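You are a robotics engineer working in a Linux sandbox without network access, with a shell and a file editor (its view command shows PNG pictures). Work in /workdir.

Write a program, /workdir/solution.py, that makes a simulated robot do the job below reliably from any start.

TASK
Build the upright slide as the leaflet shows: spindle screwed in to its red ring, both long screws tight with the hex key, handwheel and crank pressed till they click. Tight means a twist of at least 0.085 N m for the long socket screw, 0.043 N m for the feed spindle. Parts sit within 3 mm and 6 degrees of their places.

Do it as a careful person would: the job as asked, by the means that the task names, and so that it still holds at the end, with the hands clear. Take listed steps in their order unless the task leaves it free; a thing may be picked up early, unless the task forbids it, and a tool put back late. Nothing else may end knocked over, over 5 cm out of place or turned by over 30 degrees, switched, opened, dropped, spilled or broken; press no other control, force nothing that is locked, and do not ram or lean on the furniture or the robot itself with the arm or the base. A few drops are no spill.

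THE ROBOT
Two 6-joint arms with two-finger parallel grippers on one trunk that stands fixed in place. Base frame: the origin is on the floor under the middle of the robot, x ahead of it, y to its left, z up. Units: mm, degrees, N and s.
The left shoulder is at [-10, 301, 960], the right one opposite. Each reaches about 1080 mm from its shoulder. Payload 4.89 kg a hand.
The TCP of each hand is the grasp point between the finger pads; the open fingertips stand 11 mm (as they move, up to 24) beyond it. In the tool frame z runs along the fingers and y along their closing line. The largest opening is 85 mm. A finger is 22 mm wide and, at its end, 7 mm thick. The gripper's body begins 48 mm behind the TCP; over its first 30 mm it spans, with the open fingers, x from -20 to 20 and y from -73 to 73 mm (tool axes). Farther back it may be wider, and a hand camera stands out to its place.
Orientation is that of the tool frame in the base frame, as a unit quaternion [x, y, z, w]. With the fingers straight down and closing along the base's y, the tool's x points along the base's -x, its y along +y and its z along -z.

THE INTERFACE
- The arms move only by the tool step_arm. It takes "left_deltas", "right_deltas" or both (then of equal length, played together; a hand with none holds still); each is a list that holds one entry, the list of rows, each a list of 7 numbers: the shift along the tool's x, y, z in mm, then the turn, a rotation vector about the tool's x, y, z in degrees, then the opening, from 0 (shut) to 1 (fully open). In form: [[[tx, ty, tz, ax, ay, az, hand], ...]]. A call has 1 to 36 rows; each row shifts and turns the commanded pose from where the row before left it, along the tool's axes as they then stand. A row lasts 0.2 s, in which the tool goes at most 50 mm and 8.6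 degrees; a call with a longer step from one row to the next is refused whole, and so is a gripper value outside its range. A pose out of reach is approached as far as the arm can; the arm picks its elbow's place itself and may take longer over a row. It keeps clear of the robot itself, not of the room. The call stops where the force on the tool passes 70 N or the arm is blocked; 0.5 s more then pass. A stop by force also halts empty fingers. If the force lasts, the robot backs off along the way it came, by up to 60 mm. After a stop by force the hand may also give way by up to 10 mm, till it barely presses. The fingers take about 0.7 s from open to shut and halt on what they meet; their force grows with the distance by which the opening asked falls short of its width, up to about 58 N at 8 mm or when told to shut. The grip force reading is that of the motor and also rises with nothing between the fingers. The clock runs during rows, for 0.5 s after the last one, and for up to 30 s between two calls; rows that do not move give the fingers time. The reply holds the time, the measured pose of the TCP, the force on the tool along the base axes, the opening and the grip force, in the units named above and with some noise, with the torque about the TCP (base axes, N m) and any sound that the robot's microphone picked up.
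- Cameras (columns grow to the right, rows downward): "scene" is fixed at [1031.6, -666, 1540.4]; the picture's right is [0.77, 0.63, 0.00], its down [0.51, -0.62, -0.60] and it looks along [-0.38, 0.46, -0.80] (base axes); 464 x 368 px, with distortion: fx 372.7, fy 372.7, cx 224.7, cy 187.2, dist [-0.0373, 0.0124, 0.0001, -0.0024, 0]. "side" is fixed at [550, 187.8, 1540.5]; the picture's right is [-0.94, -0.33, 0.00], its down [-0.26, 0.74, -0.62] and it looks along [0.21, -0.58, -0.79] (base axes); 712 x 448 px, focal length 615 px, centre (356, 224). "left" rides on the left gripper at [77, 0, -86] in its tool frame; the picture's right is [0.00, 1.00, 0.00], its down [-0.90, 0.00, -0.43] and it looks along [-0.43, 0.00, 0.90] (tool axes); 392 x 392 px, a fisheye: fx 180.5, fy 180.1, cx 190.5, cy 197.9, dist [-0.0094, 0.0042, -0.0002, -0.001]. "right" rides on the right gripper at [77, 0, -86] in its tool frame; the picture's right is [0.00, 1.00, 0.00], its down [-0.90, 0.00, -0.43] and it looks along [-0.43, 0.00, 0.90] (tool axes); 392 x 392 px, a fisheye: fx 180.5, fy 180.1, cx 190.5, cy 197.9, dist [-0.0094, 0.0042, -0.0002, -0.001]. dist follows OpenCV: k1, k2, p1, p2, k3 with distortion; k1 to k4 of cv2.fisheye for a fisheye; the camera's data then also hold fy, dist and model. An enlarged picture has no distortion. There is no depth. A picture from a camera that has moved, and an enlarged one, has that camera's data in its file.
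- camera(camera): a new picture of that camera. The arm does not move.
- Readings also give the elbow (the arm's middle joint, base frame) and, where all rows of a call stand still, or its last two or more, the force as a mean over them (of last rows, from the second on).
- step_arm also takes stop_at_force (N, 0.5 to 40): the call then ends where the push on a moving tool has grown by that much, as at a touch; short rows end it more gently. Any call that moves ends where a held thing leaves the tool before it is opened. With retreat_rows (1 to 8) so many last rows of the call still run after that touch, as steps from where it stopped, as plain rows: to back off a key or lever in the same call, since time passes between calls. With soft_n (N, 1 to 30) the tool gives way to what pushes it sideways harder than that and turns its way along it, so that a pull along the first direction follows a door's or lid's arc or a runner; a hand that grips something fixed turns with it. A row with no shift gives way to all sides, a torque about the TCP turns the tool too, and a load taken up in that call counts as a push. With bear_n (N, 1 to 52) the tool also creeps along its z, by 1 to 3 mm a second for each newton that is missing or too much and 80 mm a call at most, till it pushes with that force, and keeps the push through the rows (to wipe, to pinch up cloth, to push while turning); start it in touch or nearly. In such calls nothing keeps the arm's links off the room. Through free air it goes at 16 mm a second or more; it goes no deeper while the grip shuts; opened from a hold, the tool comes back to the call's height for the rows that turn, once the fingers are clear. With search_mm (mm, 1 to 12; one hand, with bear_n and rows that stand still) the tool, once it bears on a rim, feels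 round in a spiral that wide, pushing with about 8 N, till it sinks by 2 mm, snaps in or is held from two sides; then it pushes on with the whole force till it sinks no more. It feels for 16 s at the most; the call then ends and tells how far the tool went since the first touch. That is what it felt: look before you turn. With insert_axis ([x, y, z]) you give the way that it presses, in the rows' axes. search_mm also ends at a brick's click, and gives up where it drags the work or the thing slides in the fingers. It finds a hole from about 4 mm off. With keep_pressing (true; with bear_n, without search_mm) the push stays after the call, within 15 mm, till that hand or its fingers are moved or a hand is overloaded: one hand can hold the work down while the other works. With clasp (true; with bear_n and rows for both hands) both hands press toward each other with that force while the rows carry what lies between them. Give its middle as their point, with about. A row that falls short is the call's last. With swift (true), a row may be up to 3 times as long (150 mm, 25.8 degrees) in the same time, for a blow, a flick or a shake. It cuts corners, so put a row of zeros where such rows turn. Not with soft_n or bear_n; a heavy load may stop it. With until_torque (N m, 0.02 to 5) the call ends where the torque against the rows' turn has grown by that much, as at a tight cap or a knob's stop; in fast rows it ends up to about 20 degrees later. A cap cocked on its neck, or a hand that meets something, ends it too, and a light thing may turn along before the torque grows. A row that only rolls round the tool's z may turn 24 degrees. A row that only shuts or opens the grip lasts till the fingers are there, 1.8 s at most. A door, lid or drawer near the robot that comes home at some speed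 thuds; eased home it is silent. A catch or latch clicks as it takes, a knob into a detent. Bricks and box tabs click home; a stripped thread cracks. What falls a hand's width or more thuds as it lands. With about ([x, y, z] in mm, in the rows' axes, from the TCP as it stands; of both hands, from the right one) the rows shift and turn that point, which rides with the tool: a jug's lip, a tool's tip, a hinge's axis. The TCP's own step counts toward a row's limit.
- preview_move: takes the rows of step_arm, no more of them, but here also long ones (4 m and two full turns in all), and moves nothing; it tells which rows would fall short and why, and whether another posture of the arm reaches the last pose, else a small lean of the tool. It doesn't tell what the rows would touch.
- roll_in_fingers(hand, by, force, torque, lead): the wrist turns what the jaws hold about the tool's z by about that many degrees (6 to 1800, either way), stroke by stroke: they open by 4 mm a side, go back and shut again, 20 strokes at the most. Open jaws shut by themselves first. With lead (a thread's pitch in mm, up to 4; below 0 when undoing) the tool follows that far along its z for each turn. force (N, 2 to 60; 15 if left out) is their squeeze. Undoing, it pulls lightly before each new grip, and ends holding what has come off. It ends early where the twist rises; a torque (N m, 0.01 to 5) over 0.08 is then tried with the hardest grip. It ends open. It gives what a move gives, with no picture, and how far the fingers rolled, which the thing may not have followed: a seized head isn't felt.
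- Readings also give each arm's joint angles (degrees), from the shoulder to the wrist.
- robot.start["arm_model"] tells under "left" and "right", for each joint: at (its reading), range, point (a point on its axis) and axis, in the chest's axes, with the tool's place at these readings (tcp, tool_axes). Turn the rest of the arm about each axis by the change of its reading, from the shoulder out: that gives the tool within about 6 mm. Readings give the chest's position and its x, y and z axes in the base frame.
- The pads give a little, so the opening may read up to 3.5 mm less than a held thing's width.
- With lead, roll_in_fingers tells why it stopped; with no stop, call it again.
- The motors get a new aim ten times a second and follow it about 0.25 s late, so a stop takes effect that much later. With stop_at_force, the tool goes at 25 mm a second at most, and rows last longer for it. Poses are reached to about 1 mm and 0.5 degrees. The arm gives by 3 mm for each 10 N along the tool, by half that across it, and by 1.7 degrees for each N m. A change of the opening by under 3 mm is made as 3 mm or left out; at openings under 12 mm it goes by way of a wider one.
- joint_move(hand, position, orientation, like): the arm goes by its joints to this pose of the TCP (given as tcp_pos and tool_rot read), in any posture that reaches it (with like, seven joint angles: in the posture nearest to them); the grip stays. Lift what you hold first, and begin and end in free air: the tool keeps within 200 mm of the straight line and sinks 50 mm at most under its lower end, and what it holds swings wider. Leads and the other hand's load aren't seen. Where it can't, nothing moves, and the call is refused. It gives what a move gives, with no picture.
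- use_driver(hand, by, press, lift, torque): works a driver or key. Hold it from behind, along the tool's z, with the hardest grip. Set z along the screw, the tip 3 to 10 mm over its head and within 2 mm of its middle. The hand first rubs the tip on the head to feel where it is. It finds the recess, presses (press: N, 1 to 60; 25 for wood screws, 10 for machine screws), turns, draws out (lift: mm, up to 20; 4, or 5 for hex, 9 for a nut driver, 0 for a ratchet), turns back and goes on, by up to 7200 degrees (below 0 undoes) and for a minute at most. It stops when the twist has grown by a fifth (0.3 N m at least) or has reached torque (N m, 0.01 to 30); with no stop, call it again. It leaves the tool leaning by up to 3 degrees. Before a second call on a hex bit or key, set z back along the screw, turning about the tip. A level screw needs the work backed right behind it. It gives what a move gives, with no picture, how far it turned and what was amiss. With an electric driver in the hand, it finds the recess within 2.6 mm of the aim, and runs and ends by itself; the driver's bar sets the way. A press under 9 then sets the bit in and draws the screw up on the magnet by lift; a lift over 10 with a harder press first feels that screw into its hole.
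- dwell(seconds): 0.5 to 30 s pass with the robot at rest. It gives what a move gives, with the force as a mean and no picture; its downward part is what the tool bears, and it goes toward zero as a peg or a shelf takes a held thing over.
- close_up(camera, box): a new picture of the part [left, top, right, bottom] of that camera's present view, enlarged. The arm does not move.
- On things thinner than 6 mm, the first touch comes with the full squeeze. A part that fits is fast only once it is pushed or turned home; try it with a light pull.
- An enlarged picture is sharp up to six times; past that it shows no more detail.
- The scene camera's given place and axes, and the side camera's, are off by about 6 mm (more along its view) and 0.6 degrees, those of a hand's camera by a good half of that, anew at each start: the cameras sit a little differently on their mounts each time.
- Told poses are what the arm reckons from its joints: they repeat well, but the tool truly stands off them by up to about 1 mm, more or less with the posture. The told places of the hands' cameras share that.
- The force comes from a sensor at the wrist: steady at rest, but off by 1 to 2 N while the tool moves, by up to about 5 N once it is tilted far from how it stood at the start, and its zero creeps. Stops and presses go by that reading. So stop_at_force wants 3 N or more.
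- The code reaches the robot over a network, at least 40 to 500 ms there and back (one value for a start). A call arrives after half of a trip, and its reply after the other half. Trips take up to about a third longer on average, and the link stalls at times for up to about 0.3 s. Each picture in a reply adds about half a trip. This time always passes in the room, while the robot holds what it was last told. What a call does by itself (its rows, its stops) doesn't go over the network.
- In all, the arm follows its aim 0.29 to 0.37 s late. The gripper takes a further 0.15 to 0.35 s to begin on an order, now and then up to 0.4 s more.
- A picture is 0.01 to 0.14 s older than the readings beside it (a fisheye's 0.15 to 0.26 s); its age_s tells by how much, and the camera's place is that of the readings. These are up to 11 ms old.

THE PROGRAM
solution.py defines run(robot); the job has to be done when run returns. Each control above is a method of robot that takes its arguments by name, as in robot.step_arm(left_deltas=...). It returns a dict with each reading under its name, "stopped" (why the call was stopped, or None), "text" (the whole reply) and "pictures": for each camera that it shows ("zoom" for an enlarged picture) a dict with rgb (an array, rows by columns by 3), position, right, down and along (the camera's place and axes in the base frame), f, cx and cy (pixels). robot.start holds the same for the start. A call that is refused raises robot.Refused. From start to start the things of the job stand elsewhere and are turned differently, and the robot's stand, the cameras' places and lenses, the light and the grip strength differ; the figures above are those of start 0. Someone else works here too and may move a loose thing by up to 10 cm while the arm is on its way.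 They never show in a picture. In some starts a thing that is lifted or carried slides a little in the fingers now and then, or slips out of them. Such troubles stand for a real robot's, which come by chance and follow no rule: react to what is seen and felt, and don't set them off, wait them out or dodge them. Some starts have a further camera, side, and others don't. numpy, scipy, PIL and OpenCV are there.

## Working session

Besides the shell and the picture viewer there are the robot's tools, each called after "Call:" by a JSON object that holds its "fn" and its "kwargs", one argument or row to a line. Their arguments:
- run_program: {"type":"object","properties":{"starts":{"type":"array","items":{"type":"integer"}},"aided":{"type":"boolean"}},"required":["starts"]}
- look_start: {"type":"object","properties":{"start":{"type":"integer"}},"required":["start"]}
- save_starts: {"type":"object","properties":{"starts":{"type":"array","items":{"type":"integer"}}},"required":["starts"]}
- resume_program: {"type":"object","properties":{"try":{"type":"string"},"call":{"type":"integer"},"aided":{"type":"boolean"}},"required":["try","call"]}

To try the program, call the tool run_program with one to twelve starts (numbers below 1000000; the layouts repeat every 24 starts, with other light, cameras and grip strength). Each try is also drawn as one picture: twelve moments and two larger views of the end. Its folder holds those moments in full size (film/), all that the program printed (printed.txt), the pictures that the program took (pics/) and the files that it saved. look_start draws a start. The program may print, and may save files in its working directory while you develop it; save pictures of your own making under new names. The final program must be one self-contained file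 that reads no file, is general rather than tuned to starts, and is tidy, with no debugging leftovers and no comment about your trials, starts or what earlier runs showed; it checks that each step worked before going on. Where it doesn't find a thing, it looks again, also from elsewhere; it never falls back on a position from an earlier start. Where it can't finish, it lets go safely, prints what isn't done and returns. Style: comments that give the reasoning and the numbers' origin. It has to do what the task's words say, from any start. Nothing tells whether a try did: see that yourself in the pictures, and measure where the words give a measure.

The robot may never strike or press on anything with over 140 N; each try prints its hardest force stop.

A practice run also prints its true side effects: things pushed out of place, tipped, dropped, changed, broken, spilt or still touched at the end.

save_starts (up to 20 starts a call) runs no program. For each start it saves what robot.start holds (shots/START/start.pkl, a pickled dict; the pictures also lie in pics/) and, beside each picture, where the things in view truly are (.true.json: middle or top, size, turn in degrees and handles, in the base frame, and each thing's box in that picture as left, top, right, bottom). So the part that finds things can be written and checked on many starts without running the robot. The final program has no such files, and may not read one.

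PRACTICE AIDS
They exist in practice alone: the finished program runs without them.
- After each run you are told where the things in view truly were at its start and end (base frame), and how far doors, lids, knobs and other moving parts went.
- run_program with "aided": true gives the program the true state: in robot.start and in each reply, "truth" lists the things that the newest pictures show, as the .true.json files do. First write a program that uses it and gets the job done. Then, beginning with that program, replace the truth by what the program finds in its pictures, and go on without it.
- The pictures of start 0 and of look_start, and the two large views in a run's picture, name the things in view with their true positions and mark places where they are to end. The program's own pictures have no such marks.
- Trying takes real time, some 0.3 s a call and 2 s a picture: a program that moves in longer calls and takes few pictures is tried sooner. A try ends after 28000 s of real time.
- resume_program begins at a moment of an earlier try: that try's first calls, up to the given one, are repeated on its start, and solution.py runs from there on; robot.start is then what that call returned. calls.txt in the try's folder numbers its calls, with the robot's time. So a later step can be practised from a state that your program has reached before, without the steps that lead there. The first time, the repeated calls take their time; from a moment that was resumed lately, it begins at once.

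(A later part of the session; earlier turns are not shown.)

Call:
{"fn": "run_program", "kwargs": {
  "starts": [300,301,302,303,304,305,306,307,308,309,310,311]
}}

```text
start 300: the program ran to its end; ended at 1712 s after 713 calls; force stops 0; side effects: none; picture: runs/059_start300/film.png
truly, at the start (base frame, mm): slide foot middle [885.0, -204.0, 751.0], turned -16.0 degrees; guide column middle [785.0, -90.0, 794.0], turned -90.0 degrees; red buffer ring middle [751.0, -159.0, 744.0], turned -91.0 degrees; guide column middle [830.0, -90.0, 794.0], turned -90.0 degrees; red buffer ring middle [969.0, 8.0, 744.0], turned -30.0 degrees; slide table middle [767.0, -228.0, 761.0], turned -115.0 degrees; thrust ring middle [919.0, 44.0, 743.0], turned 65.0 degrees; head plate middle [930.0, -460.0, 748.0], turned 9.0 degrees; graduated collar middle [868.0, -305.0, 746.0], turned 37.0 degrees; long socket screw middle [784.0, -22.0, 806.0], turned -90.0 degrees; long socket screw middle [820.0, -22.0, 806.0], turned -90.0 degrees; feed spindle middle [875.0, -90.0, 786.0], turned -90.0 degrees; slide handwheel middle [943.0, -339.0, 748.0], turned 8.0 degrees; crank handle middle [761.0, 33.0, 746.0], turned 0.0 degrees; stepped shaft middle [780.0, 90.0, 774.0], turned -90.0 degrees; short shaft middle [815.0, 90.0, 767.0], turned -90.0 degrees
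truly, at the end (base frame, mm): slide foot middle [796.0, -355.0, 751.0], turned -76.0 degrees; guide column middle [790.0, -332.0, 802.0], turned 88.0 degrees; red buffer ring middle [802.0, -379.0, 766.0], turned -67.0 degrees; guide column middle [802.0, -378.0, 802.0], turned -80.0 degrees; red buffer ring middle [791.0, -332.0, 766.0], turned 68.0 degrees; slide table middle [792.0, -356.0, 791.0], turned -75.0 degrees; thrust ring middle [796.0, -355.0, 848.0], turned 11.0 degrees; head plate middle [796.0, -355.0, 856.0], turned -76.0 degrees; graduated collar middle [796.0, -355.0, 870.0], turned -167.0 degrees; long socket screw middle [790.0, -332.0, 808.0], turned 18.0 degrees; long socket screw middle [802.0, -379.0, 808.0], turned 44.0 degrees; feed spindle middle [796.0, -355.0, 844.0], turned -15.0 degrees; slide handwheel middle [796.0, -355.0, 885.0], turned -77.0 degrees; crank handle middle [800.0, -373.0, 903.0], turned 45.0 degrees; blue hex key middle [876.0, -21.0, 797.0], turned -90.0 degrees; leaflet middle [1174.0, -235.0, 873.0], turned -104.0 degrees
The upright slide is built.

start 301: the program ran to its end; ended at 1276 s after 593 calls; force stops 0; side effects: none; picture: runs/059_start301/film.png
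truly, at the start (base frame, mm): slide foot middle [866.0, -309.0, 751.0], turned 159.0 degrees; guide column middle [685.0, -140.0, 794.0], turned -90.0 degrees; red buffer ring middle [723.0, -286.0, 744.0], turned 7.0 degrees; guide column middle [730.0, -140.0, 794.0], turned -90.0 degrees; red buffer ring middle [869.0, -22.0, 744.0], turned 78.0 degrees; slide table middle [870.0, -194.0, 761.0], turned -133.0 degrees; thrust ring middle [734.0, -242.0, 743.0], turned 67.0 degrees; head plate middle [676.0, -437.0, 748.0], turned 168.0 degrees; graduated collar middle [663.0, -229.0, 746.0], turned 73.0 degrees; long socket screw middle [684.0, -72.0, 806.0], turned -90.0 degrees; long socket screw middle [720.0, -72.0, 806.0], turned -90.0 degrees; feed spindle middle [775.0, -140.0, 786.0], turned -90.0 degrees; slide handwheel middle [780.0, -438.0, 748.0], turned -65.0 degrees; crank handle middle [912.0, -108.0, 746.0], turned -98.0 degrees; stepped shaft middle [680.0, 40.0, 774.0], turned -90.0 degrees; short shaft middle [715.0, 40.0, 767.0], turned -90.0 degrees
truly, at the end (base frame, mm): slide foot middle [866.0, -309.0, 751.0], turned 159.0 degrees; guide column middle [843.0, -300.0, 802.0], turned 132.0 degrees; red buffer ring middle [843.0, -301.0, 766.0], turned -35.0 degrees; guide column middle [888.0, -318.0, 802.0], turned -98.0 degrees; red buffer ring middle [889.0, -318.0, 766.0], turned 129.0 degrees; slide table middle [864.0, -313.0, 791.0], turned -21.0 degrees; thrust ring middle [866.0, -309.0, 848.0], turned 91.0 degrees; head plate middle [866.0, -309.0, 856.0], turned 159.0 degrees; graduated collar middle [866.0, -309.0, 870.0], turned 67.0 degrees; long socket screw middle [843.0, -300.0, 808.0], turned 55.0 degrees;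 long socket screw middle [888.0, -317.0, 808.0], turned 24.0 degrees; feed spindle middle [866.0, -309.0, 844.0], turned 158.0 degrees; slide handwheel middle [866.0, -309.0, 885.0], turned -20.0 degrees; crank handle middle [884.0, -315.0, 903.0], turned 85.0 degrees; leaflet middle [1082.0, -334.0, 873.0], turned -94.0 degrees; blue hex key middle [777.0, -71.0, 797.0], turned -90.0 degrees
The upright slide is built.

start 302: the program ran to its end; ended at 1555 s after 704 calls; force stops 0; side effects: none; picture: runs/059_start302/film.png
truly, at the start (base frame, mm): slide foot middle [826.0, -377.0, 751.0], turned 75.0 degrees; guide column middle [685.0, -140.0, 794.0], turned -90.0 degrees; red buffer ring middle [908.0, -190.0, 744.0], turned -17.0 degrees; guide column middle [730.0, -140.0, 794.0], turned -90.0 degrees; red buffer ring middle [898.0, -252.0, 744.0], turned -161.0 degrees; slide table middle [767.0, -250.0, 761.0], turned 175.0 degrees; thrust ring middle [679.0, -264.0, 743.0], turned 95.0 degrees; head plate middle [664.0, -384.0, 748.0], turned 98.0 degrees; graduated collar middle [714.0, -462.0, 746.0], turned 91.0 degrees; long socket screw middle [684.0, -72.0, 806.0], turned -90.0 degrees; long socket screw middle [720.0, -72.0, 806.0], turned -90.0 degrees; feed spindle middle [775.0, -140.0, 786.0], turned -90.0 degrees; slide handwheel middle [779.0, -511.0, 748.0], turned 78.0 degrees; crank handle middle [737.0, -349.0, 746.0], turned -74.0 degrees; stepped shaft middle [680.0, 40.0, 774.0], turned -90.0 degrees; short shaft middle [715.0, 40.0, 767.0], turned -90.0 degrees
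truly, at the end (base frame, mm): slide foot middle [826.0, -378.0, 751.0], turned 75.0 degrees; guide column middle [832.0, -355.0, 802.0], turned 125.0 degrees; red buffer ring middle [820.0, -401.0, 766.0], turned -94.0 degrees; guide column middle [820.0, -401.0, 802.0], turned -88.0 degrees; red buffer ring middle [833.0, -355.0, 766.0], turned -83.0 degrees; slide table middle [822.0, -377.0, 791.0], turned -104.0 degrees; thrust ring middle [826.0, -378.0, 848.0], turned -173.0 degrees; head plate middle [826.0, -378.0, 856.0], turned 75.0 degrees; graduated collar middle [826.0, -378.0, 870.0], turned 121.0 degrees; long socket screw middle [832.0, -355.0, 808.0], turned 63.0 degrees; long socket screw middle [820.0, -401.0, 808.0], turned 26.0 degrees; feed spindle middle [826.0, -378.0, 844.0], turned -161.0 degrees; slide handwheel middle [826.0, -378.0, 885.0], turned -104.0 degrees; crank handle middle [822.0, -396.0, 903.0], turned 48.0 degrees; leaflet middle [1093.0, -253.0, 873.0], turned -83.0 degrees; blue hex key middle [775.0, -74.0, 797.0], turned -90.0 degrees
truly, parts that move: door turns from 0 (shut) to 100 (open) degrees: 0 at the start, 0 to 0 on the way, 0 at the end
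  setback: the fingers did not close on the buffer ring
  setback: the buffer ring is not where it was
The upright slide is built.

start 303: the program did not end by itself; ended at 5205 s after 2064 calls; force stops 0; side effects: none; picture: runs/059_start303/film.png
truly, at the start (base frame, mm): slide foot middle [934.0, -276.0, 751.0], turned -73.0 degrees; guide column middle [785.0, -140.0, 794.0], turned -90.0 degrees; red buffer ring middle [735.0, -368.0, 744.0], turned 96.0 degrees; guide column middle [830.0, -140.0, 794.0], turned -90.0 degrees; red buffer ring middle [754.0, -280.0, 744.0], turned -72.0 degrees; slide table middle [763.0, -198.0, 761.0], turned 24.0 degrees; thrust ring middle [914.0, -14.0, 743.0], turned -57.0 degrees; head plate middle [960.0, -523.0, 748.0], turned 5.0 degrees; graduated collar middle [830.0, -294.0, 746.0], turned -38.0 degrees; long socket screw middle [784.0, -72.0, 806.0], turned -90.0 degrees; long socket screw middle [820.0, -72.0, 806.0], turned -90.0 degrees; feed spindle middle [875.0, -140.0, 786.0], turned -90.0 degrees; slide handwheel middle [819.0, -378.0, 748.0], turned 137.0 degrees; crank handle middle [1020.0, -118.0, 746.0], turned -12.0 degrees; stepped shaft middle [780.0, 40.0, 774.0], turned -90.0 degrees; gear spacer middle [770.0, 140.0, 744.0], turned -90.0 degrees
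truly, at the end (base frame, mm): slide foot middle [896.0, -431.0, 751.0], turned -103.0 degrees; guide column middle [902.0, -407.0, 802.0], turned 95.0 degrees; red buffer ring middle [890.0, -454.0, 766.0], turned -7.0 degrees; guide column middle [890.0, -454.0, 802.0], turned -87.0 degrees; red buffer ring middle [901.0, -407.0, 766.0], turned -9.0 degrees; slide table middle [892.0, -429.0, 791.0], turned -104.0 degrees; thrust ring middle [914.0, -14.0, 743.0], turned -57.0 degrees; head plate middle [865.0, -230.0, 748.0], turned 4.0 degrees; graduated collar middle [830.0, -294.0, 746.0], turned -38.0 degrees; long socket screw middle [784.0, -72.0, 806.0], turned -90.0 degrees; long socket screw middle [821.0, -72.0, 806.0], turned -90.0 degrees; feed spindle middle [896.0, -430.0, 844.0], turned -35.0 degrees; slide handwheel middle [819.0, -378.0, 748.0], turned 137.0 degrees; crank handle middle [771.0, -430.0, 746.0], turned -132.0 degrees; cover screw middle [920.0, 40.0, 761.0], turned -90.0 degrees; cover screw middle [885.0, 40.0, 761.0], turned -90.0 degrees
  setback: no way to take hold of the thrust ring
  setback: no way to take hold of the thrust ring
  setback: no way to take hold of the thrust ring
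  setback: the key has turned in the fingers
  setback: the key left the fingers
  setback: the key is not where it was
  setback: no way to take hold of the thrust ring
  setback: no way to take hold of the thrust ring
  setback: no way to take hold of the thrust ring

start 304: the program ran to its end; ended at 2057 s after 957 calls; force stops 0; side effects: none; picture: runs/059_start304/film.png
truly, at the start (base frame, mm): slide foot middle [807.0, -363.0, 751.0], turned 44.0 degrees; guide column middle [685.0, -190.0, 794.0], turned -90.0 degrees; red buffer ring middle [879.0, -96.0, 744.0], turned -20.0 degrees; guide column middle [730.0, -190.0, 794.0], turned -90.0 degrees; red buffer ring middle [885.0, -249.0, 744.0], turned -69.0 degrees; slide table middle [658.0, -410.0, 761.0], turned -86.0 degrees; thrust ring middle [668.0, -64.0, 743.0], turned 82.0 degrees; head plate middle [735.0, -543.0, 748.0], turned 54.0 degrees; graduated collar middle [657.0, -252.0, 746.0], turned 98.0 degrees; long socket screw middle [684.0, -122.0, 806.0], turned -90.0 degrees; long socket screw middle [720.0, -122.0, 806.0], turned -90.0 degrees; feed spindle middle [775.0, -190.0, 786.0], turned -90.0 degrees; slide handwheel middle [860.0, -511.0, 748.0], turned 42.0 degrees; crank handle middle [833.0, -251.0, 746.0], turned -6.0 degrees; stepped shaft middle [680.0, -10.0, 774.0], turned -90.0 degrees; short shaft middle [715.0, -10.0, 767.0], turned -90.0 degrees
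truly, at the end (base frame, mm): slide foot middle [807.0, -363.0, 751.0], turned 44.0 degrees; guide column middle [824.0, -346.0, 802.0], turned 119.0 degrees; red buffer ring middle [790.0, -379.0, 766.0], turned 32.0 degrees; guide column middle [789.0, -379.0, 802.0], turned -91.0 degrees; red buffer ring middle [824.0, -346.0, 766.0], turned -63.0 degrees; slide table middle [680.0, -352.0, 757.0], turned -70.0 degrees; thrust ring middle [668.0, -64.0, 743.0], turned 82.0 degrees; head plate middle [735.0, -543.0, 748.0], turned 54.0 degrees; graduated collar middle [657.0, -252.0, 746.0], turned 98.0 degrees; long socket screw middle [684.0, -122.0, 806.0], turned -90.0 degrees; long socket screw middle [720.0, -122.0, 806.0], turned -90.0 degrees; feed spindle middle [775.0, -190.0, 786.0], turned -90.0 degrees; slide handwheel middle [860.0, -511.0, 748.0], turned 42.0 degrees; crank handle middle [833.0, -251.0, 746.0], turned -6.0 degrees; blue hex key middle [776.0, -122.0, 797.0], turned -90.0 degrees; leaflet middle [1082.0, -326.0, 873.0], turned -101.0 degrees
  setback: the table left the fingers
  setback: the table does not come to lie properly
  setback: the table does not come to lie properly
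  setback: a move was stopped in row 6 (right hand): the held thing left the tool; the commanded pose is now the measured one
  setback: the table left the fingers
  setback: the table does not come to lie properly
  setback: the table does not come to lie properly
  setback: the table does not come to lie properly
  setback: the table does not come to lie properly
  setback: the table does not come to lie properly
  setback: the table does not come to lie properly
  setback: the table does not come to lie properly
Not done: fitting the table; screwing the spindle in; fitting the thrust ring; fitting the head plate; putting a screw in; putting a screw in; tightening a screw; tightening a screw; putting the key back; fitting the collar; fitting the handwheel; pressing the handwheel home; fitting the crank; pressing the crank home; clearing the hands

start 305: the program ran to its end; ended at 1328 s after 604 calls; force stops 0; side effects: none; picture: runs/059_start305/film.png
truly, at the start (base frame, mm): slide foot middle [880.0, -166.0, 751.0], turned -82.0 degrees; guide column middle [685.0, -90.0, 794.0], turned -90.0 degrees; red buffer ring middle [652.0, -143.0, 744.0], turned -177.0 degrees; guide column middle [730.0, -90.0, 794.0], turned -90.0 degrees; red buffer ring middle [815.0, -442.0, 744.0], turned 157.0 degrees; slide table middle [765.0, -259.0, 761.0], turned -177.0 degrees; thrust ring middle [874.0, 16.0, 743.0], turned 156.0 degrees; head plate middle [653.0, -431.0, 748.0], turned -75.0 degrees; graduated collar middle [646.0, -260.0, 746.0], turned -167.0 degrees; long socket screw middle [684.0, -22.0, 806.0], turned -90.0 degrees; long socket screw middle [720.0, -22.0, 806.0], turned -90.0 degrees; feed spindle middle [775.0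, -90.0, 786.0], turned -90.0 degrees; slide handwheel middle [750.0, -329.0, 748.0], turned 176.0 degrees; crank handle middle [837.0, -258.0, 746.0], turned 88.0 degrees; stepped shaft middle [680.0, 90.0, 774.0], turned -90.0 degrees; short shaft middle [715.0, 90.0, 767.0], turned -90.0 degrees
truly, at the end (base frame, mm): slide foot middle [846.0, -181.0, 751.0], turned -81.0 degrees; guide column middle [842.0, -157.0, 802.0], turned 148.0 degrees; red buffer ring middle [850.0, -205.0, 766.0], turned -143.0 degrees; guide column middle [850.0, -205.0, 802.0], turned -103.0 degrees; red buffer ring middle [842.0, -157.0, 766.0], turned 164.0 degrees; slide table middle [842.0, -181.0, 791.0], turned -80.0 degrees; thrust ring middle [846.0, -181.0, 848.0], turned 138.0 degrees; head plate middle [846.0, -181.0, 856.0], turned -80.0 degrees; graduated collar middle [846.0, -181.0, 870.0], turned 143.0 degrees; long socket screw middle [842.0, -157.0, 808.0], turned 22.0 degrees; long socket screw middle [850.0, -205.0, 808.0], turned 38.0 degrees; feed spindle middle [846.0, -181.0, 844.0], turned 176.0 degrees; slide handwheel middle [846.0, -181.0, 885.0], turned -79.0 degrees; crank handle middle [849.0, -199.0, 903.0], turned 99.0 degrees; blue hex key middle [777.0, -21.0, 797.0], turned -90.0 degrees; leaflet middle [1049.0, -282.0, 873.0], turned -93.0 degrees
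The upright slide is built.

start 306: the program ran to its end; ended at 1761 s after 782 calls; force stops 0; side effects: none; picture: runs/059_start306/film.png
truly, at the start (base frame, mm): slide foot middle [896.0, -283.0, 751.0], turned 96.0 degrees; guide column middle [785.0, -90.0, 794.0], turned -90.0 degrees; red buffer ring middle [817.0, -367.0, 744.0], turned 91.0 degrees; guide column middle [830.0, -90.0, 794.0], turned -90.0 degrees; red buffer ring middle [799.0, -149.0, 744.0], turned -138.0 degrees; slide table middle [1015.0, 37.0, 761.0], turned 124.0 degrees; thrust ring middle [968.0, -403.0, 743.0], turned -77.0 degrees; head plate middle [814.0, -510.0, 748.0], turned -13.0 degrees; graduated collar middle [948.0, -139.0, 746.0], turned 147.0 degrees; long socket screw middle [784.0, -22.0, 806.0], turned -90.0 degrees; long socket screw middle [820.0, -22.0, 806.0], turned -90.0 degrees; feed spindle middle [875.0, -90.0, 786.0], turned -90.0 degrees; slide handwheel middle [744.0, -276.0, 748.0], turned -131.0 degrees; crank handle middle [1027.0, -126.0, 746.0], turned 146.0 degrees; stepped shaft middle [780.0, 90.0, 774.0], turned -90.0 degrees; short shaft middle [815.0, 90.0, 767.0], turned -90.0 degrees
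truly, at the end (base frame, mm): slide foot middle [896.0, -283.0, 751.0], turned 96.0 degrees; guide column middle [894.0, -259.0, 802.0], turned -159.0 degrees; red buffer ring middle [899.0, -307.0, 766.0], turned 61.0 degrees; guide column middle [898.0, -307.0, 802.0], turned -86.0 degrees; red buffer ring middle [894.0, -259.0, 766.0], turned -127.0 degrees; slide table middle [892.0, -283.0, 791.0], turned -84.0 degrees; thrust ring middle [896.0, -283.0, 848.0], turned 124.0 degrees; head plate middle [896.0, -283.0, 856.0], turned -84.0 degrees; graduated collar middle [896.0, -283.0, 870.0], turned 3.0 degrees; long socket screw middle [893.0, -259.0, 808.0], turned 10.0 degrees; long socket screw middle [898.0, -307.0, 808.0], turned 36.0 degrees; feed spindle middle [896.0, -283.0, 844.0], turned -55.0 degrees; slide handwheel middle [896.0, -283.0, 885.0], turned -81.0 degrees; crank handle middle [899.0, -301.0, 903.0], turned 53.0 degrees; blue hex key middle [876.0, -22.0, 797.0], turned -90.0 degrees; leaflet middle [1189.0, -210.0, 873.0], turned -82.0 degrees
truly, parts that move: door turns from 0 (shut) to 100 (open) degrees: 0 at the start, 0 to 0 on the way, 0 at the end
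  setback: the head plate has turned in the fingers
  setback: the head plate left the fingers
  setback: the key left the fingers
  setback: the key is not where it was
The upright slide is built.

start 307: the program ran to its end; ended at 1418 s after 616 calls; force stops 0; side effects: none; picture: runs/059_start307/film.png
truly, at the start (base frame, mm): slide foot middle [832.0, -381.0, 751.0], turned 0.0 degrees; guide column middle [685.0, -90.0, 794.0], turned -90.0 degrees; red buffer ring middle [642.0, -165.0, 744.0], turned -9.0 degrees; guide column middle [730.0, -90.0, 794.0], turned -90.0 degrees; red buffer ring middle [687.0, -154.0, 744.0], turned 167.0 degrees; slide table middle [741.0, -224.0, 761.0], turned -70.0 degrees; thrust ring middle [676.0, -253.0, 743.0], turned 173.0 degrees; head plate middle [759.0, -501.0, 748.0], turned 121.0 degrees; graduated collar middle [807.0, -286.0, 746.0], turned 157.0 degrees; long socket screw middle [684.0, -22.0, 806.0], turned -90.0 degrees; long socket screw middle [720.0, -22.0, 806.0], turned -90.0 degrees; feed spindle middle [775.0, -90.0, 786.0], turned -90.0 degrees; slide handwheel middle [907.0, -192.0, 748.0], turned -30.0 degrees; crank handle middle [871.0, 34.0, 746.0], turned -159.0 degrees; stepped shaft middle [680.0, 90.0, 774.0], turned -90.0 degrees; short shaft middle [715.0, 90.0, 767.0], turned -90.0 degrees
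truly, at the end (base frame, mm): slide foot middle [831.0, -377.0, 751.0], turned 0.0 degrees; guide column middle [807.0, -377.0, 802.0], turned 124.0 degrees; red buffer ring middle [855.0, -377.0, 766.0], turned -15.0 degrees; guide column middle [855.0, -377.0, 802.0], turned -91.0 degrees; red buffer ring middle [807.0, -377.0, 766.0], turned 103.0 degrees; slide table middle [831.0, -381.0, 791.0], turned 0.0 degrees; thrust ring middle [831.0, -377.0, 848.0], turned -161.0 degrees; head plate middle [831.0, -377.0, 856.0], turned 180.0 degrees; graduated collar middle [831.0, -377.0, 870.0], turned 126.0 degrees; long socket screw middle [807.0, -377.0, 808.0], turned 13.0 degrees; long socket screw middle [855.0, -377.0, 808.0], turned 32.0 degrees; feed spindle middle [831.0, -377.0, 844.0], turned -165.0 degrees; slide handwheel middle [831.0, -377.0, 885.0], turned 0.0 degrees; crank handle middle [850.0, -377.0, 903.0], turned 46.0 degrees; leaflet middle [1091.0, -204.0, 873.0], turned -86.0 degrees; blue hex key middle [776.0, -22.0, 797.0], turned -91.0 degrees
The upright slide is built.

start 308: the program ran to its end; ended at 1403 s after 603 calls; force stops 0; side effects: none; picture: runs/059_start308/film.png
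truly, at the start (base frame, mm): slide foot middle [777.0, 396.0, 751.0], turned -115.0 degrees; guide column middle [513.0, 456.0, 794.0], turned -45.0 degrees; red buffer ring middle [461.0, 417.0, 744.0], turned -91.0 degrees; guide column middle [545.0, 488.0, 794.0], turned -45.0 degrees; red buffer ring middle [804.0, 264.0, 744.0], turned 146.0 degrees; slide table middle [636.0, 384.0, 761.0], turned -137.0 degrees; thrust ring middle [536.0, 644.0, 743.0], turned 148.0 degrees; head plate middle [713.0, 217.0, 748.0], turned -35.0 degrees; graduated collar middle [847.0, 327.0, 746.0], turned 134.0 degrees; long socket screw middle [464.0, 503.0, 806.0], turned -45.0 degrees; long socket screw middle [489.0, 529.0, 806.0], turned -45.0 degrees; feed spindle middle [576.0, 520.0, 786.0], turned -45.0 degrees; slide handwheel middle [556.0, 416.0, 748.0], turned 63.0 degrees; crank handle middle [624.0, 681.0, 746.0], turned 26.0 degrees; blue hex key middle [529.0, 568.0, 797.0], turned -45.0 degrees; red cross screwdriver middle [502.0, 770.0, 797.0], turned -45.0 degrees
truly, at the end (base frame, mm): slide foot middle [777.0, 396.0, 751.0], turned -115.0 degrees; guide column middle [787.0, 417.0, 802.0], turned 68.0 degrees; red buffer ring middle [767.0, 374.0, 766.0], turned -81.0 degrees; guide column middle [766.0, 374.0, 802.0], turned -61.0 degrees; red buffer ring middle [787.0, 418.0, 766.0], turned 174.0 degrees; slide table middle [773.0, 397.0, 791.0], turned -115.0 degrees; thrust ring middle [777.0, 396.0, 848.0], turned -86.0 degrees; head plate middle [777.0, 395.0, 856.0], turned -115.0 degrees; graduated collar middle [777.0, 395.0, 870.0], turned 124.0 degrees; long socket screw middle [787.0, 418.0, 808.0], turned 53.0 degrees; long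 socket screw middle [767.0, 374.0, 808.0], turned 62.0 degrees; feed spindle middle [777.0, 396.0, 844.0], turned -145.0 degrees; slide handwheel middle [777.0, 396.0, 885.0], turned -114.0 degrees; crank handle middle [769.0, 378.0, 903.0], turned -133.0 degrees; door middle [428.0, -358.0, 999.0], turned to 0.0 degrees (shut 0.0, open 100.0); leaflet middle [889.0, 580.0, 873.0], turned -39.0 degrees
truly, parts that move: door turns from 0 (shut) to 100 (open) degrees: 0 at the start, 0 to 0 on the way, 0 at the end
The upright slide is built.

start 309: the program ran to its end; ended at 1642 s after 703 calls; force stops 0; side effects: none; picture: runs/059_start309/film.png
truly, at the start (base frame, mm): slide foot middle [825.0, -579.0, 751.0], turned -8.0 degrees; guide column middle [735.0, -190.0, 794.0], turned -90.0 degrees; red buffer ring middle [771.0, -284.0, 744.0], turned 23.0 degrees; guide column middle [780.0, -190.0, 794.0], turned -90.0 degrees; red buffer ring middle [847.0, -324.0, 744.0], turned -159.0 degrees; slide table middle [929.0, -391.0, 761.0], turned -79.0 degrees; thrust ring middle [790.0, -347.0, 743.0], turned 116.0 degrees; head plate middle [818.0, -415.0, 748.0], turned -90.0 degrees; graduated collar middle [787.0, -157.0, 746.0], turned 89.0 degrees; long socket screw middle [734.0, -122.0, 806.0], turned -90.0 degrees; long socket screw middle [770.0, -122.0, 806.0], turned -90.0 degrees; feed spindle middle [825.0, -190.0, 786.0], turned -90.0 degrees; slide handwheel middle [694.0, -300.0, 748.0], turned 138.0 degrees; crank handle middle [888.0, -234.0, 746.0], turned 123.0 degrees; stepped shaft middle [730.0, -10.0, 774.0], turned -90.0 degrees; blue hex key middle [826.0, -122.0, 797.0], turned -90.0 degrees
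truly, at the end (base frame, mm): slide foot middle [819.0, -530.0, 751.0], turned -8.0 degrees; guide column middle [842.0, -534.0, 802.0], turned -88.0 degrees; red buffer ring middle [795.0, -526.0, 766.0], turned 19.0 degrees; guide column middle [795.0, -527.0, 802.0], turned -98.0 degrees; red buffer ring middle [843.0, -533.0, 766.0], turned -163.0 degrees; slide table middle [820.0, -526.0, 791.0], turned 171.0 degrees; thrust ring middle [819.0, -530.0, 848.0], turned 122.0 degrees; head plate middle [819.0, -530.0, 856.0], turned -8.0 degrees; graduated collar middle [819.0, -530.0, 870.0], turned -85.0 degrees; long socket screw middle [843.0, -534.0, 808.0], turned 19.0 degrees; long socket screw middle [795.0, -527.0, 808.0], turned 37.0 degrees; feed spindle middle [819.0, -530.0, 844.0], turned -40.0 degrees; slide handwheel middle [819.0, -530.0, 885.0], turned 172.0 degrees; crank handle middle [800.0, -527.0, 903.0], turned 40.0 degrees; leaflet middle [1101.0, -348.0, 873.0], turned -93.0 degrees
truly, parts that move: door turns from 0 (shut) to 100 (open) degrees: 0 at the start, 0 to 0 on the way, 0 at the end
The upright slide is built.

start 310: the program ran to its end; ended at 1412 s after 621 calls; force stops 0; side effects: none; picture: runs/059_start310/film.png
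truly, at the start (base frame, mm): slide foot middle [757.0, -211.0, 751.0], turned 82.0 degrees; guide column middle [685.0, -90.0, 794.0], turned -90.0 degrees; red buffer ring middle [667.0, 31.0, 744.0], turned 132.0 degrees; guide column middle [730.0, -90.0, 794.0], turned -90.0 degrees; red buffer ring middle [637.0, -385.0, 744.0], turned 167.0 degrees; slide table middle [654.0, -145.0, 761.0], turned 170.0 degrees; thrust ring middle [920.0, -142.0, 743.0], turned -119.0 degrees; head plate middle [902.0, -322.0, 748.0], turned 30.0 degrees; graduated collar middle [607.0, -264.0, 746.0], turned -135.0 degrees; long socket screw middle [684.0, -22.0, 806.0], turned -90.0 degrees; long socket screw middle [720.0, -22.0, 806.0], turned -90.0 degrees; feed spindle middle [775.0, -90.0, 786.0], turned -90.0 degrees; slide handwheel middle [764.0, -336.0, 748.0], turned -43.0 degrees; crank handle middle [854.0, -166.0, 746.0], turned 124.0 degrees; stepped shaft middle [680.0, 90.0, 774.0], turned -90.0 degrees; short shaft middle [715.0, 90.0, 767.0], turned -90.0 degrees
truly, at the end (base frame, mm): slide foot middle [757.0, -212.0, 751.0], turned 81.0 degrees; guide column middle [761.0, -188.0, 802.0], turned 136.0 degrees; red buffer ring middle [754.0, -236.0, 766.0], turned 110.0 degrees; guide column middle [754.0, -236.0, 802.0], turned -98.0 degrees; red buffer ring middle [762.0, -188.0, 766.0], turned -123.0 degrees; slide table middle [754.0, -211.0, 791.0], turned -99.0 degrees; thrust ring middle [758.0, -212.0, 848.0], turned 39.0 degrees; head plate middle [757.0, -212.0, 856.0], turned -99.0 degrees; graduated collar middle [757.0, -212.0, 870.0], turned -83.0 degrees; long socket screw middle [761.0, -188.0, 808.0], turned 43.0 degrees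; long socket screw middle [754.0, -235.0, 808.0], turned 18.0 degrees; feed spindle middle [757.0, -212.0, 844.0], turned -159.0 degrees; slide handwheel middle [757.0, -212.0, 885.0], turned -99.0 degrees; crank handle middle [754.0, -231.0, 903.0], turned -140.0 degrees; blue hex key middle [776.0, -22.0, 797.0], turned -91.0 degrees; leaflet middle [1098.0, -239.0, 873.0], turned -97.0 degrees
The upright slide is built.

start 311: the program ran to its end; ended at 1415 s after 628 calls; force stops 0; side effects: none; picture: runs/059_start311/film.png
truly, at the start (base frame, mm): slide foot middle [829.0, -284.0, 751.0], turned 168.0 degrees; guide column middle [685.0, -90.0, 794.0], turned -90.0 degrees; red buffer ring middle [713.0, -234.0, 744.0], turned -164.0 degrees; guide column middle [730.0, -90.0, 794.0], turned -90.0 degrees; red buffer ring middle [841.0, 48.0, 744.0], turned -148.0 degrees; slide table middle [686.0, -178.0, 761.0], turned 3.0 degrees; thrust ring middle [855.0, -170.0, 743.0], turned 4.0 degrees; head plate middle [723.0, -477.0, 748.0], turned -28.0 degrees; graduated collar middle [651.0, -266.0, 746.0], turned 166.0 degrees; long socket screw middle [684.0, -22.0, 806.0], turned -90.0 degrees; long socket screw middle [720.0, -22.0, 806.0], turned -90.0 degrees; feed spindle middle [775.0, -90.0, 786.0], turned -90.0 degrees; slide handwheel middle [661.0, -375.0, 748.0], turned 82.0 degrees; crank handle middle [749.0, 47.0, 746.0], turned 20.0 degrees; stepped shaft middle [680.0, 90.0, 774.0], turned -90.0 degrees; short shaft middle [715.0, 90.0, 767.0], turned -90.0 degrees
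truly, at the end (base frame, mm): slide foot middle [829.0, -284.0, 751.0], turned 168.0 degrees; guide column middle [806.0, -279.0, 802.0], turned 141.0 degrees; red buffer ring middle [853.0, -290.0, 766.0], turned 102.0 degrees; guide column middle [852.0, -290.0, 802.0], turned -101.0 degrees; red buffer ring middle [805.0, -280.0, 766.0], turned -79.0 degrees; slide table middle [828.0, -289.0, 791.0], turned -13.0 degrees; thrust ring middle [829.0, -285.0, 848.0], turned -25.0 degrees; head plate middle [829.0, -285.0, 856.0], turned -12.0 degrees; graduated collar middle [829.0, -285.0, 870.0], turned 169.0 degrees; long socket screw middle [805.0, -279.0, 808.0], turned 49.0 degrees; long socket screw middle [852.0, -290.0, 808.0], turned 20.0 degrees; feed spindle middle [829.0, -285.0, 844.0], turned -28.0 degrees; slide handwheel middle [829.0, -285.0, 885.0], turned -14.0 degrees; crank handle middle [847.0, -289.0, 903.0], turned 44.0 degrees; leaflet middle [1076.0, -177.0, 873.0], turned -97.0 degrees; blue hex key middle [776.0, -22.0, 797.0], turned -90.0 degrees
The upright slide is built.
```

```bash
cd /workdir; nproc; uptime; for s in 300 303 304 306; do echo == $s; ls -la --time-style=full-iso runs/059_start$s | head -12; ls --time-style=full-iso -ltr runs/059_start$s/pics | sed -n '2p;$p'; done; tail -5 runs/059_start303/calls.txt | cut -c1-250; cat runs/059_start303/printed.txt | tail
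```

```text
2
 05:43:34 up 1 day,  4:00,  0 users,  load average: 0.04, 0.40, 0.70
== 300
total 1320
drwxr-xr-x   4 agent agent    4096 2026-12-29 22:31:31.763644964 +0000 .
drwxr-xr-x 195 agent agent    4096 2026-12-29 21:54:16.871538122 +0000 ..
-rw-r--r--   1 agent agent   15162 1970-01-01 00:00:00.000000000 +0000 calls.txt
drwxr-xr-x   2 agent agent    4096 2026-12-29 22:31:31.679644960 +0000 film
-rw-r--r--   1 agent agent 1179384 1970-01-01 00:00:00.000000000 +0000 film.png
drwxr-xr-x   2 agent agent   12288 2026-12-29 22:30:00.030186966 +0000 pics
-rw-r--r--   1 agent agent      28 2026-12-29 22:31:03.279768005 +0000 printed.txt
-rw-r--r--   1 agent agent  125804 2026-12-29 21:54:15.076635721 +0000 solution.py
-rw-r--r-- 1 agent agent 233636 1970-01-01 00:00:00.000000000 +0000 759_zoom.png
-rw-r--r-- 1 agent agent    267 1970-01-01 00:00:00.000000000 +0000 000_left.json
== 303
total 1408
drwxr-xr-x   4 agent agent    4096 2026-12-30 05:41:41.632878838 +0000 .
drwxr-xr-x 195 agent agent    4096 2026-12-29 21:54:16.871538122 +0000 ..
-rw-r--r--   1 agent agent   45937 1970-01-01 00:00:00.000000000 +0000 calls.txt
drwxr-xr-x   2 agent agent    4096 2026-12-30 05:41:41.444878829 +0000 film
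-rw-r--r--   1 agent agent 1212660 1970-01-01 00:00:00.000000000 +0000 film.png
drwxr-xr-x   2 agent agent   28672 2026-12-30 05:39:55.839896251 +0000 pics
-rw-r--r--   1 agent agent     420 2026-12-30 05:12:54.125043581 +0000 printed.txt
-rw-r--r--   1 agent agent  125804 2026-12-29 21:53:41.092830412 +0000 solution.py
-rw-r--r-- 1 agent agent 155576 1970-01-01 00:00:00.000000000 +0000 999_zoom.png
-rw-r--r-- 1 agent agent    271 1970-01-01 00:00:00.000000000 +0000 000_left.json
== 304
total 1456
drwxr-xr-x   4 agent agent    4096 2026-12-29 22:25:11.391626780 +0000 .
drwxr-xr-x 195 agent agent    4096 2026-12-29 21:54:16.871538122 +0000 ..
-rw-r--r--   1 agent agent   20412 1970-01-01 00:00:00.000000000 +0000 calls.txt
drwxr-xr-x   2 agent agent    4096 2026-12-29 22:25:11.247626773 +0000 film
-rw-r--r--   1 agent agent 1313339 1970-01-01 00:00:00.000000000 +0000 film.png
drwxr-xr-x   2 agent agent   12288 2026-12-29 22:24:02.023789146 +0000 pics
-rw-r--r--   1 agent agent    1001 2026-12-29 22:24:40.079625283 +0000 printed.txt
-rw-r--r--   1 agent agent  125804 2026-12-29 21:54:16.879498418 +0000 solution.py
-rw-r--r-- 1 agent agent 154562 1970-01-01 00:00:00.000000000 +0000 986_zoom.png
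-rw-r--r-- 1 agent agent    270 1970-01-01 00:00:00.000000000 +0000 000_left.json
== 306
total 1396
drwxr-xr-x   4 agent agent    4096 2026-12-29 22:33:06.951649515 +0000 .
drwxr-xr-x 195 agent agent    4096 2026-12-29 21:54:16.871538122 +0000 ..
-rw-r--r--   1 agent agent   16657 1970-01-01 00:00:00.000000000 +0000 calls.txt
drwxr-xr-x   2 agent agent    4096 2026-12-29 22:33:06.843649509 +0000 film
-rw-r--r--   1 agent agent 1252019 1970-01-01 00:00:00.000000000 +0000 film.png
drwxr-xr-x   2 agent agent   12288 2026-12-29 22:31:50.279212980 +0000 pics
-rw-r--r--   1 agent agent     198 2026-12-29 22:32:42.109000162 +0000 printed.txt
-rw-r--r--   1 agent agent  125804 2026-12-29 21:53:41.086581842 +0000 solution.py
-rw-r--r-- 1 agent agent 216896 1970-01-01 00:00:00.000000000 +0000 832_zoom.png
-rw-r--r-- 1 agent agent    271 1970-01-01 00:00:00.000000000 +0000 000_left.json
2060 5198.5 s step_arm
2061 5199.8 s step_arm
2062 5203.3 s step_arm
2063 5205.1 s step_arm
2064 5205.3 s close_up
  setback: no way to take hold of the thrust ring
  setback: no way to take hold of the thrust ring
  setback: no way to take hold of the thrust ring
  setback: the key has turned in the fingers
  setback: the key left the fingers
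  setback: the key is not where it was
  setback: no way to take hold of the thrust ring
  setback: no way to take hold of the thrust ring
  setback: no way to take hold of the thrust ring
```

View /workdir/runs/059_start304/film.png

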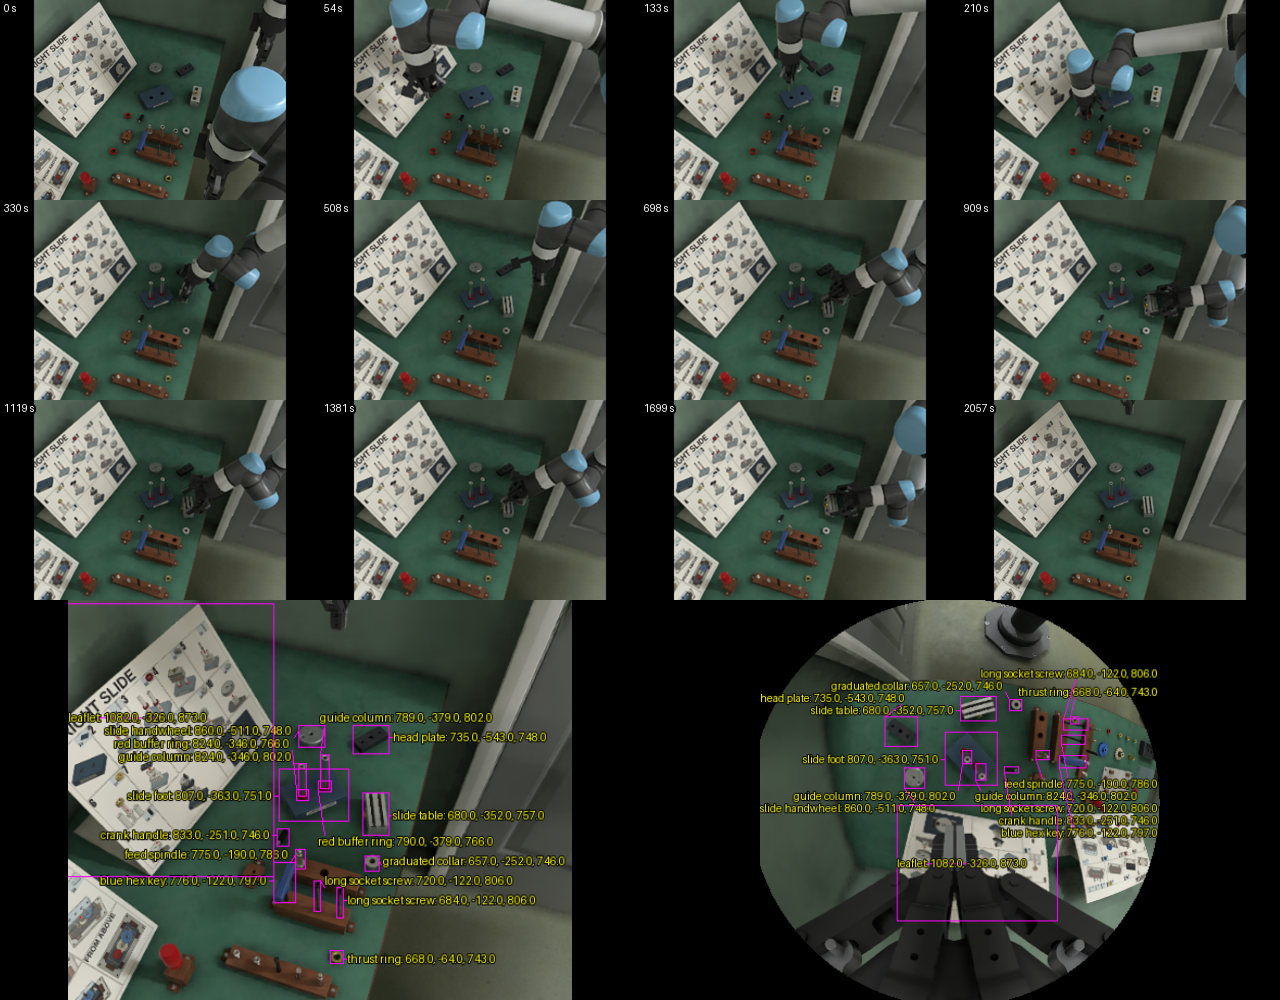

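View /workdir/runs/059_start303/film.png

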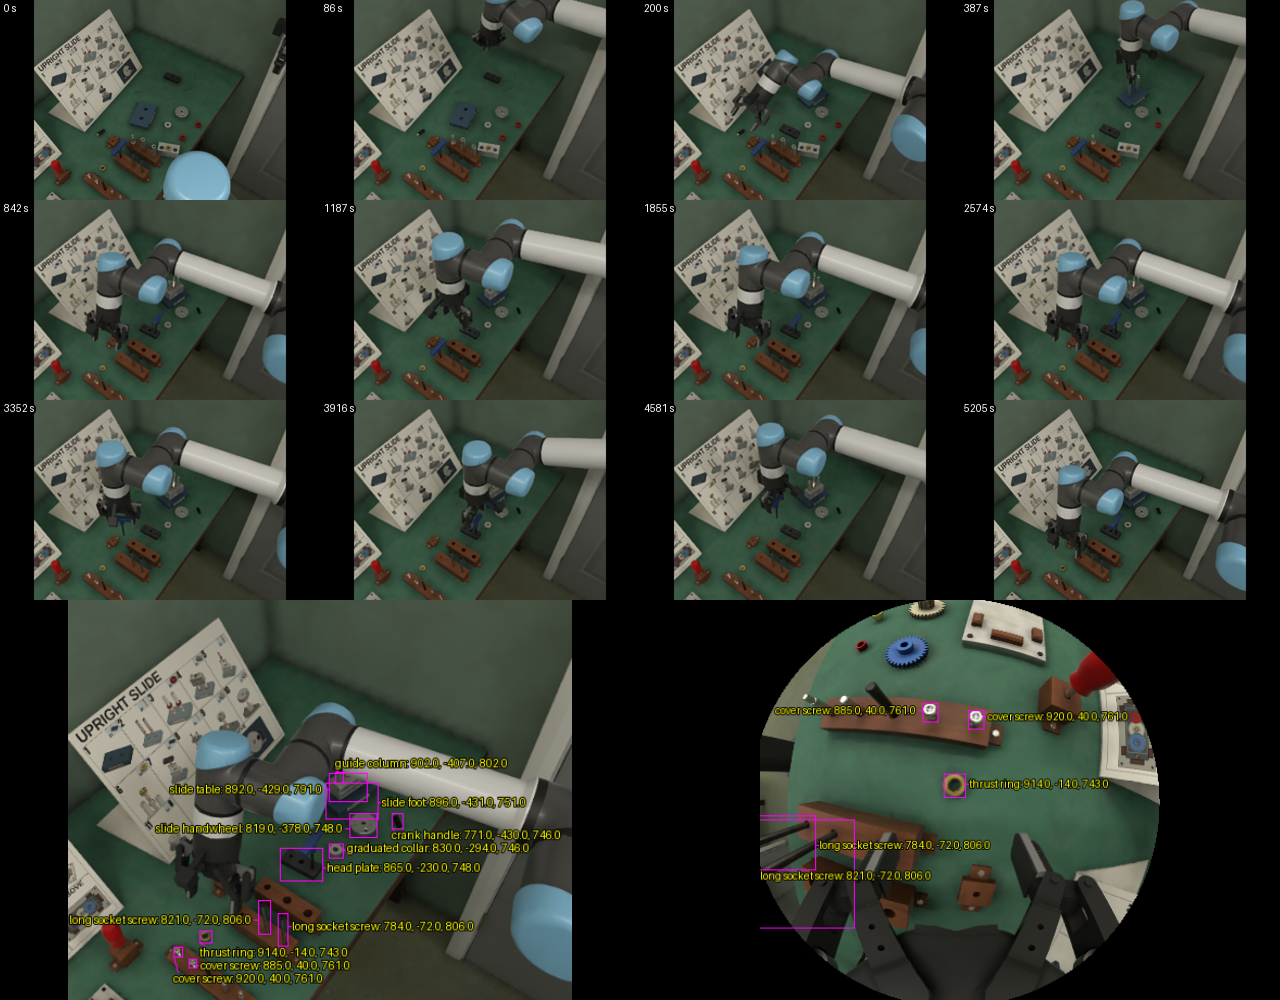

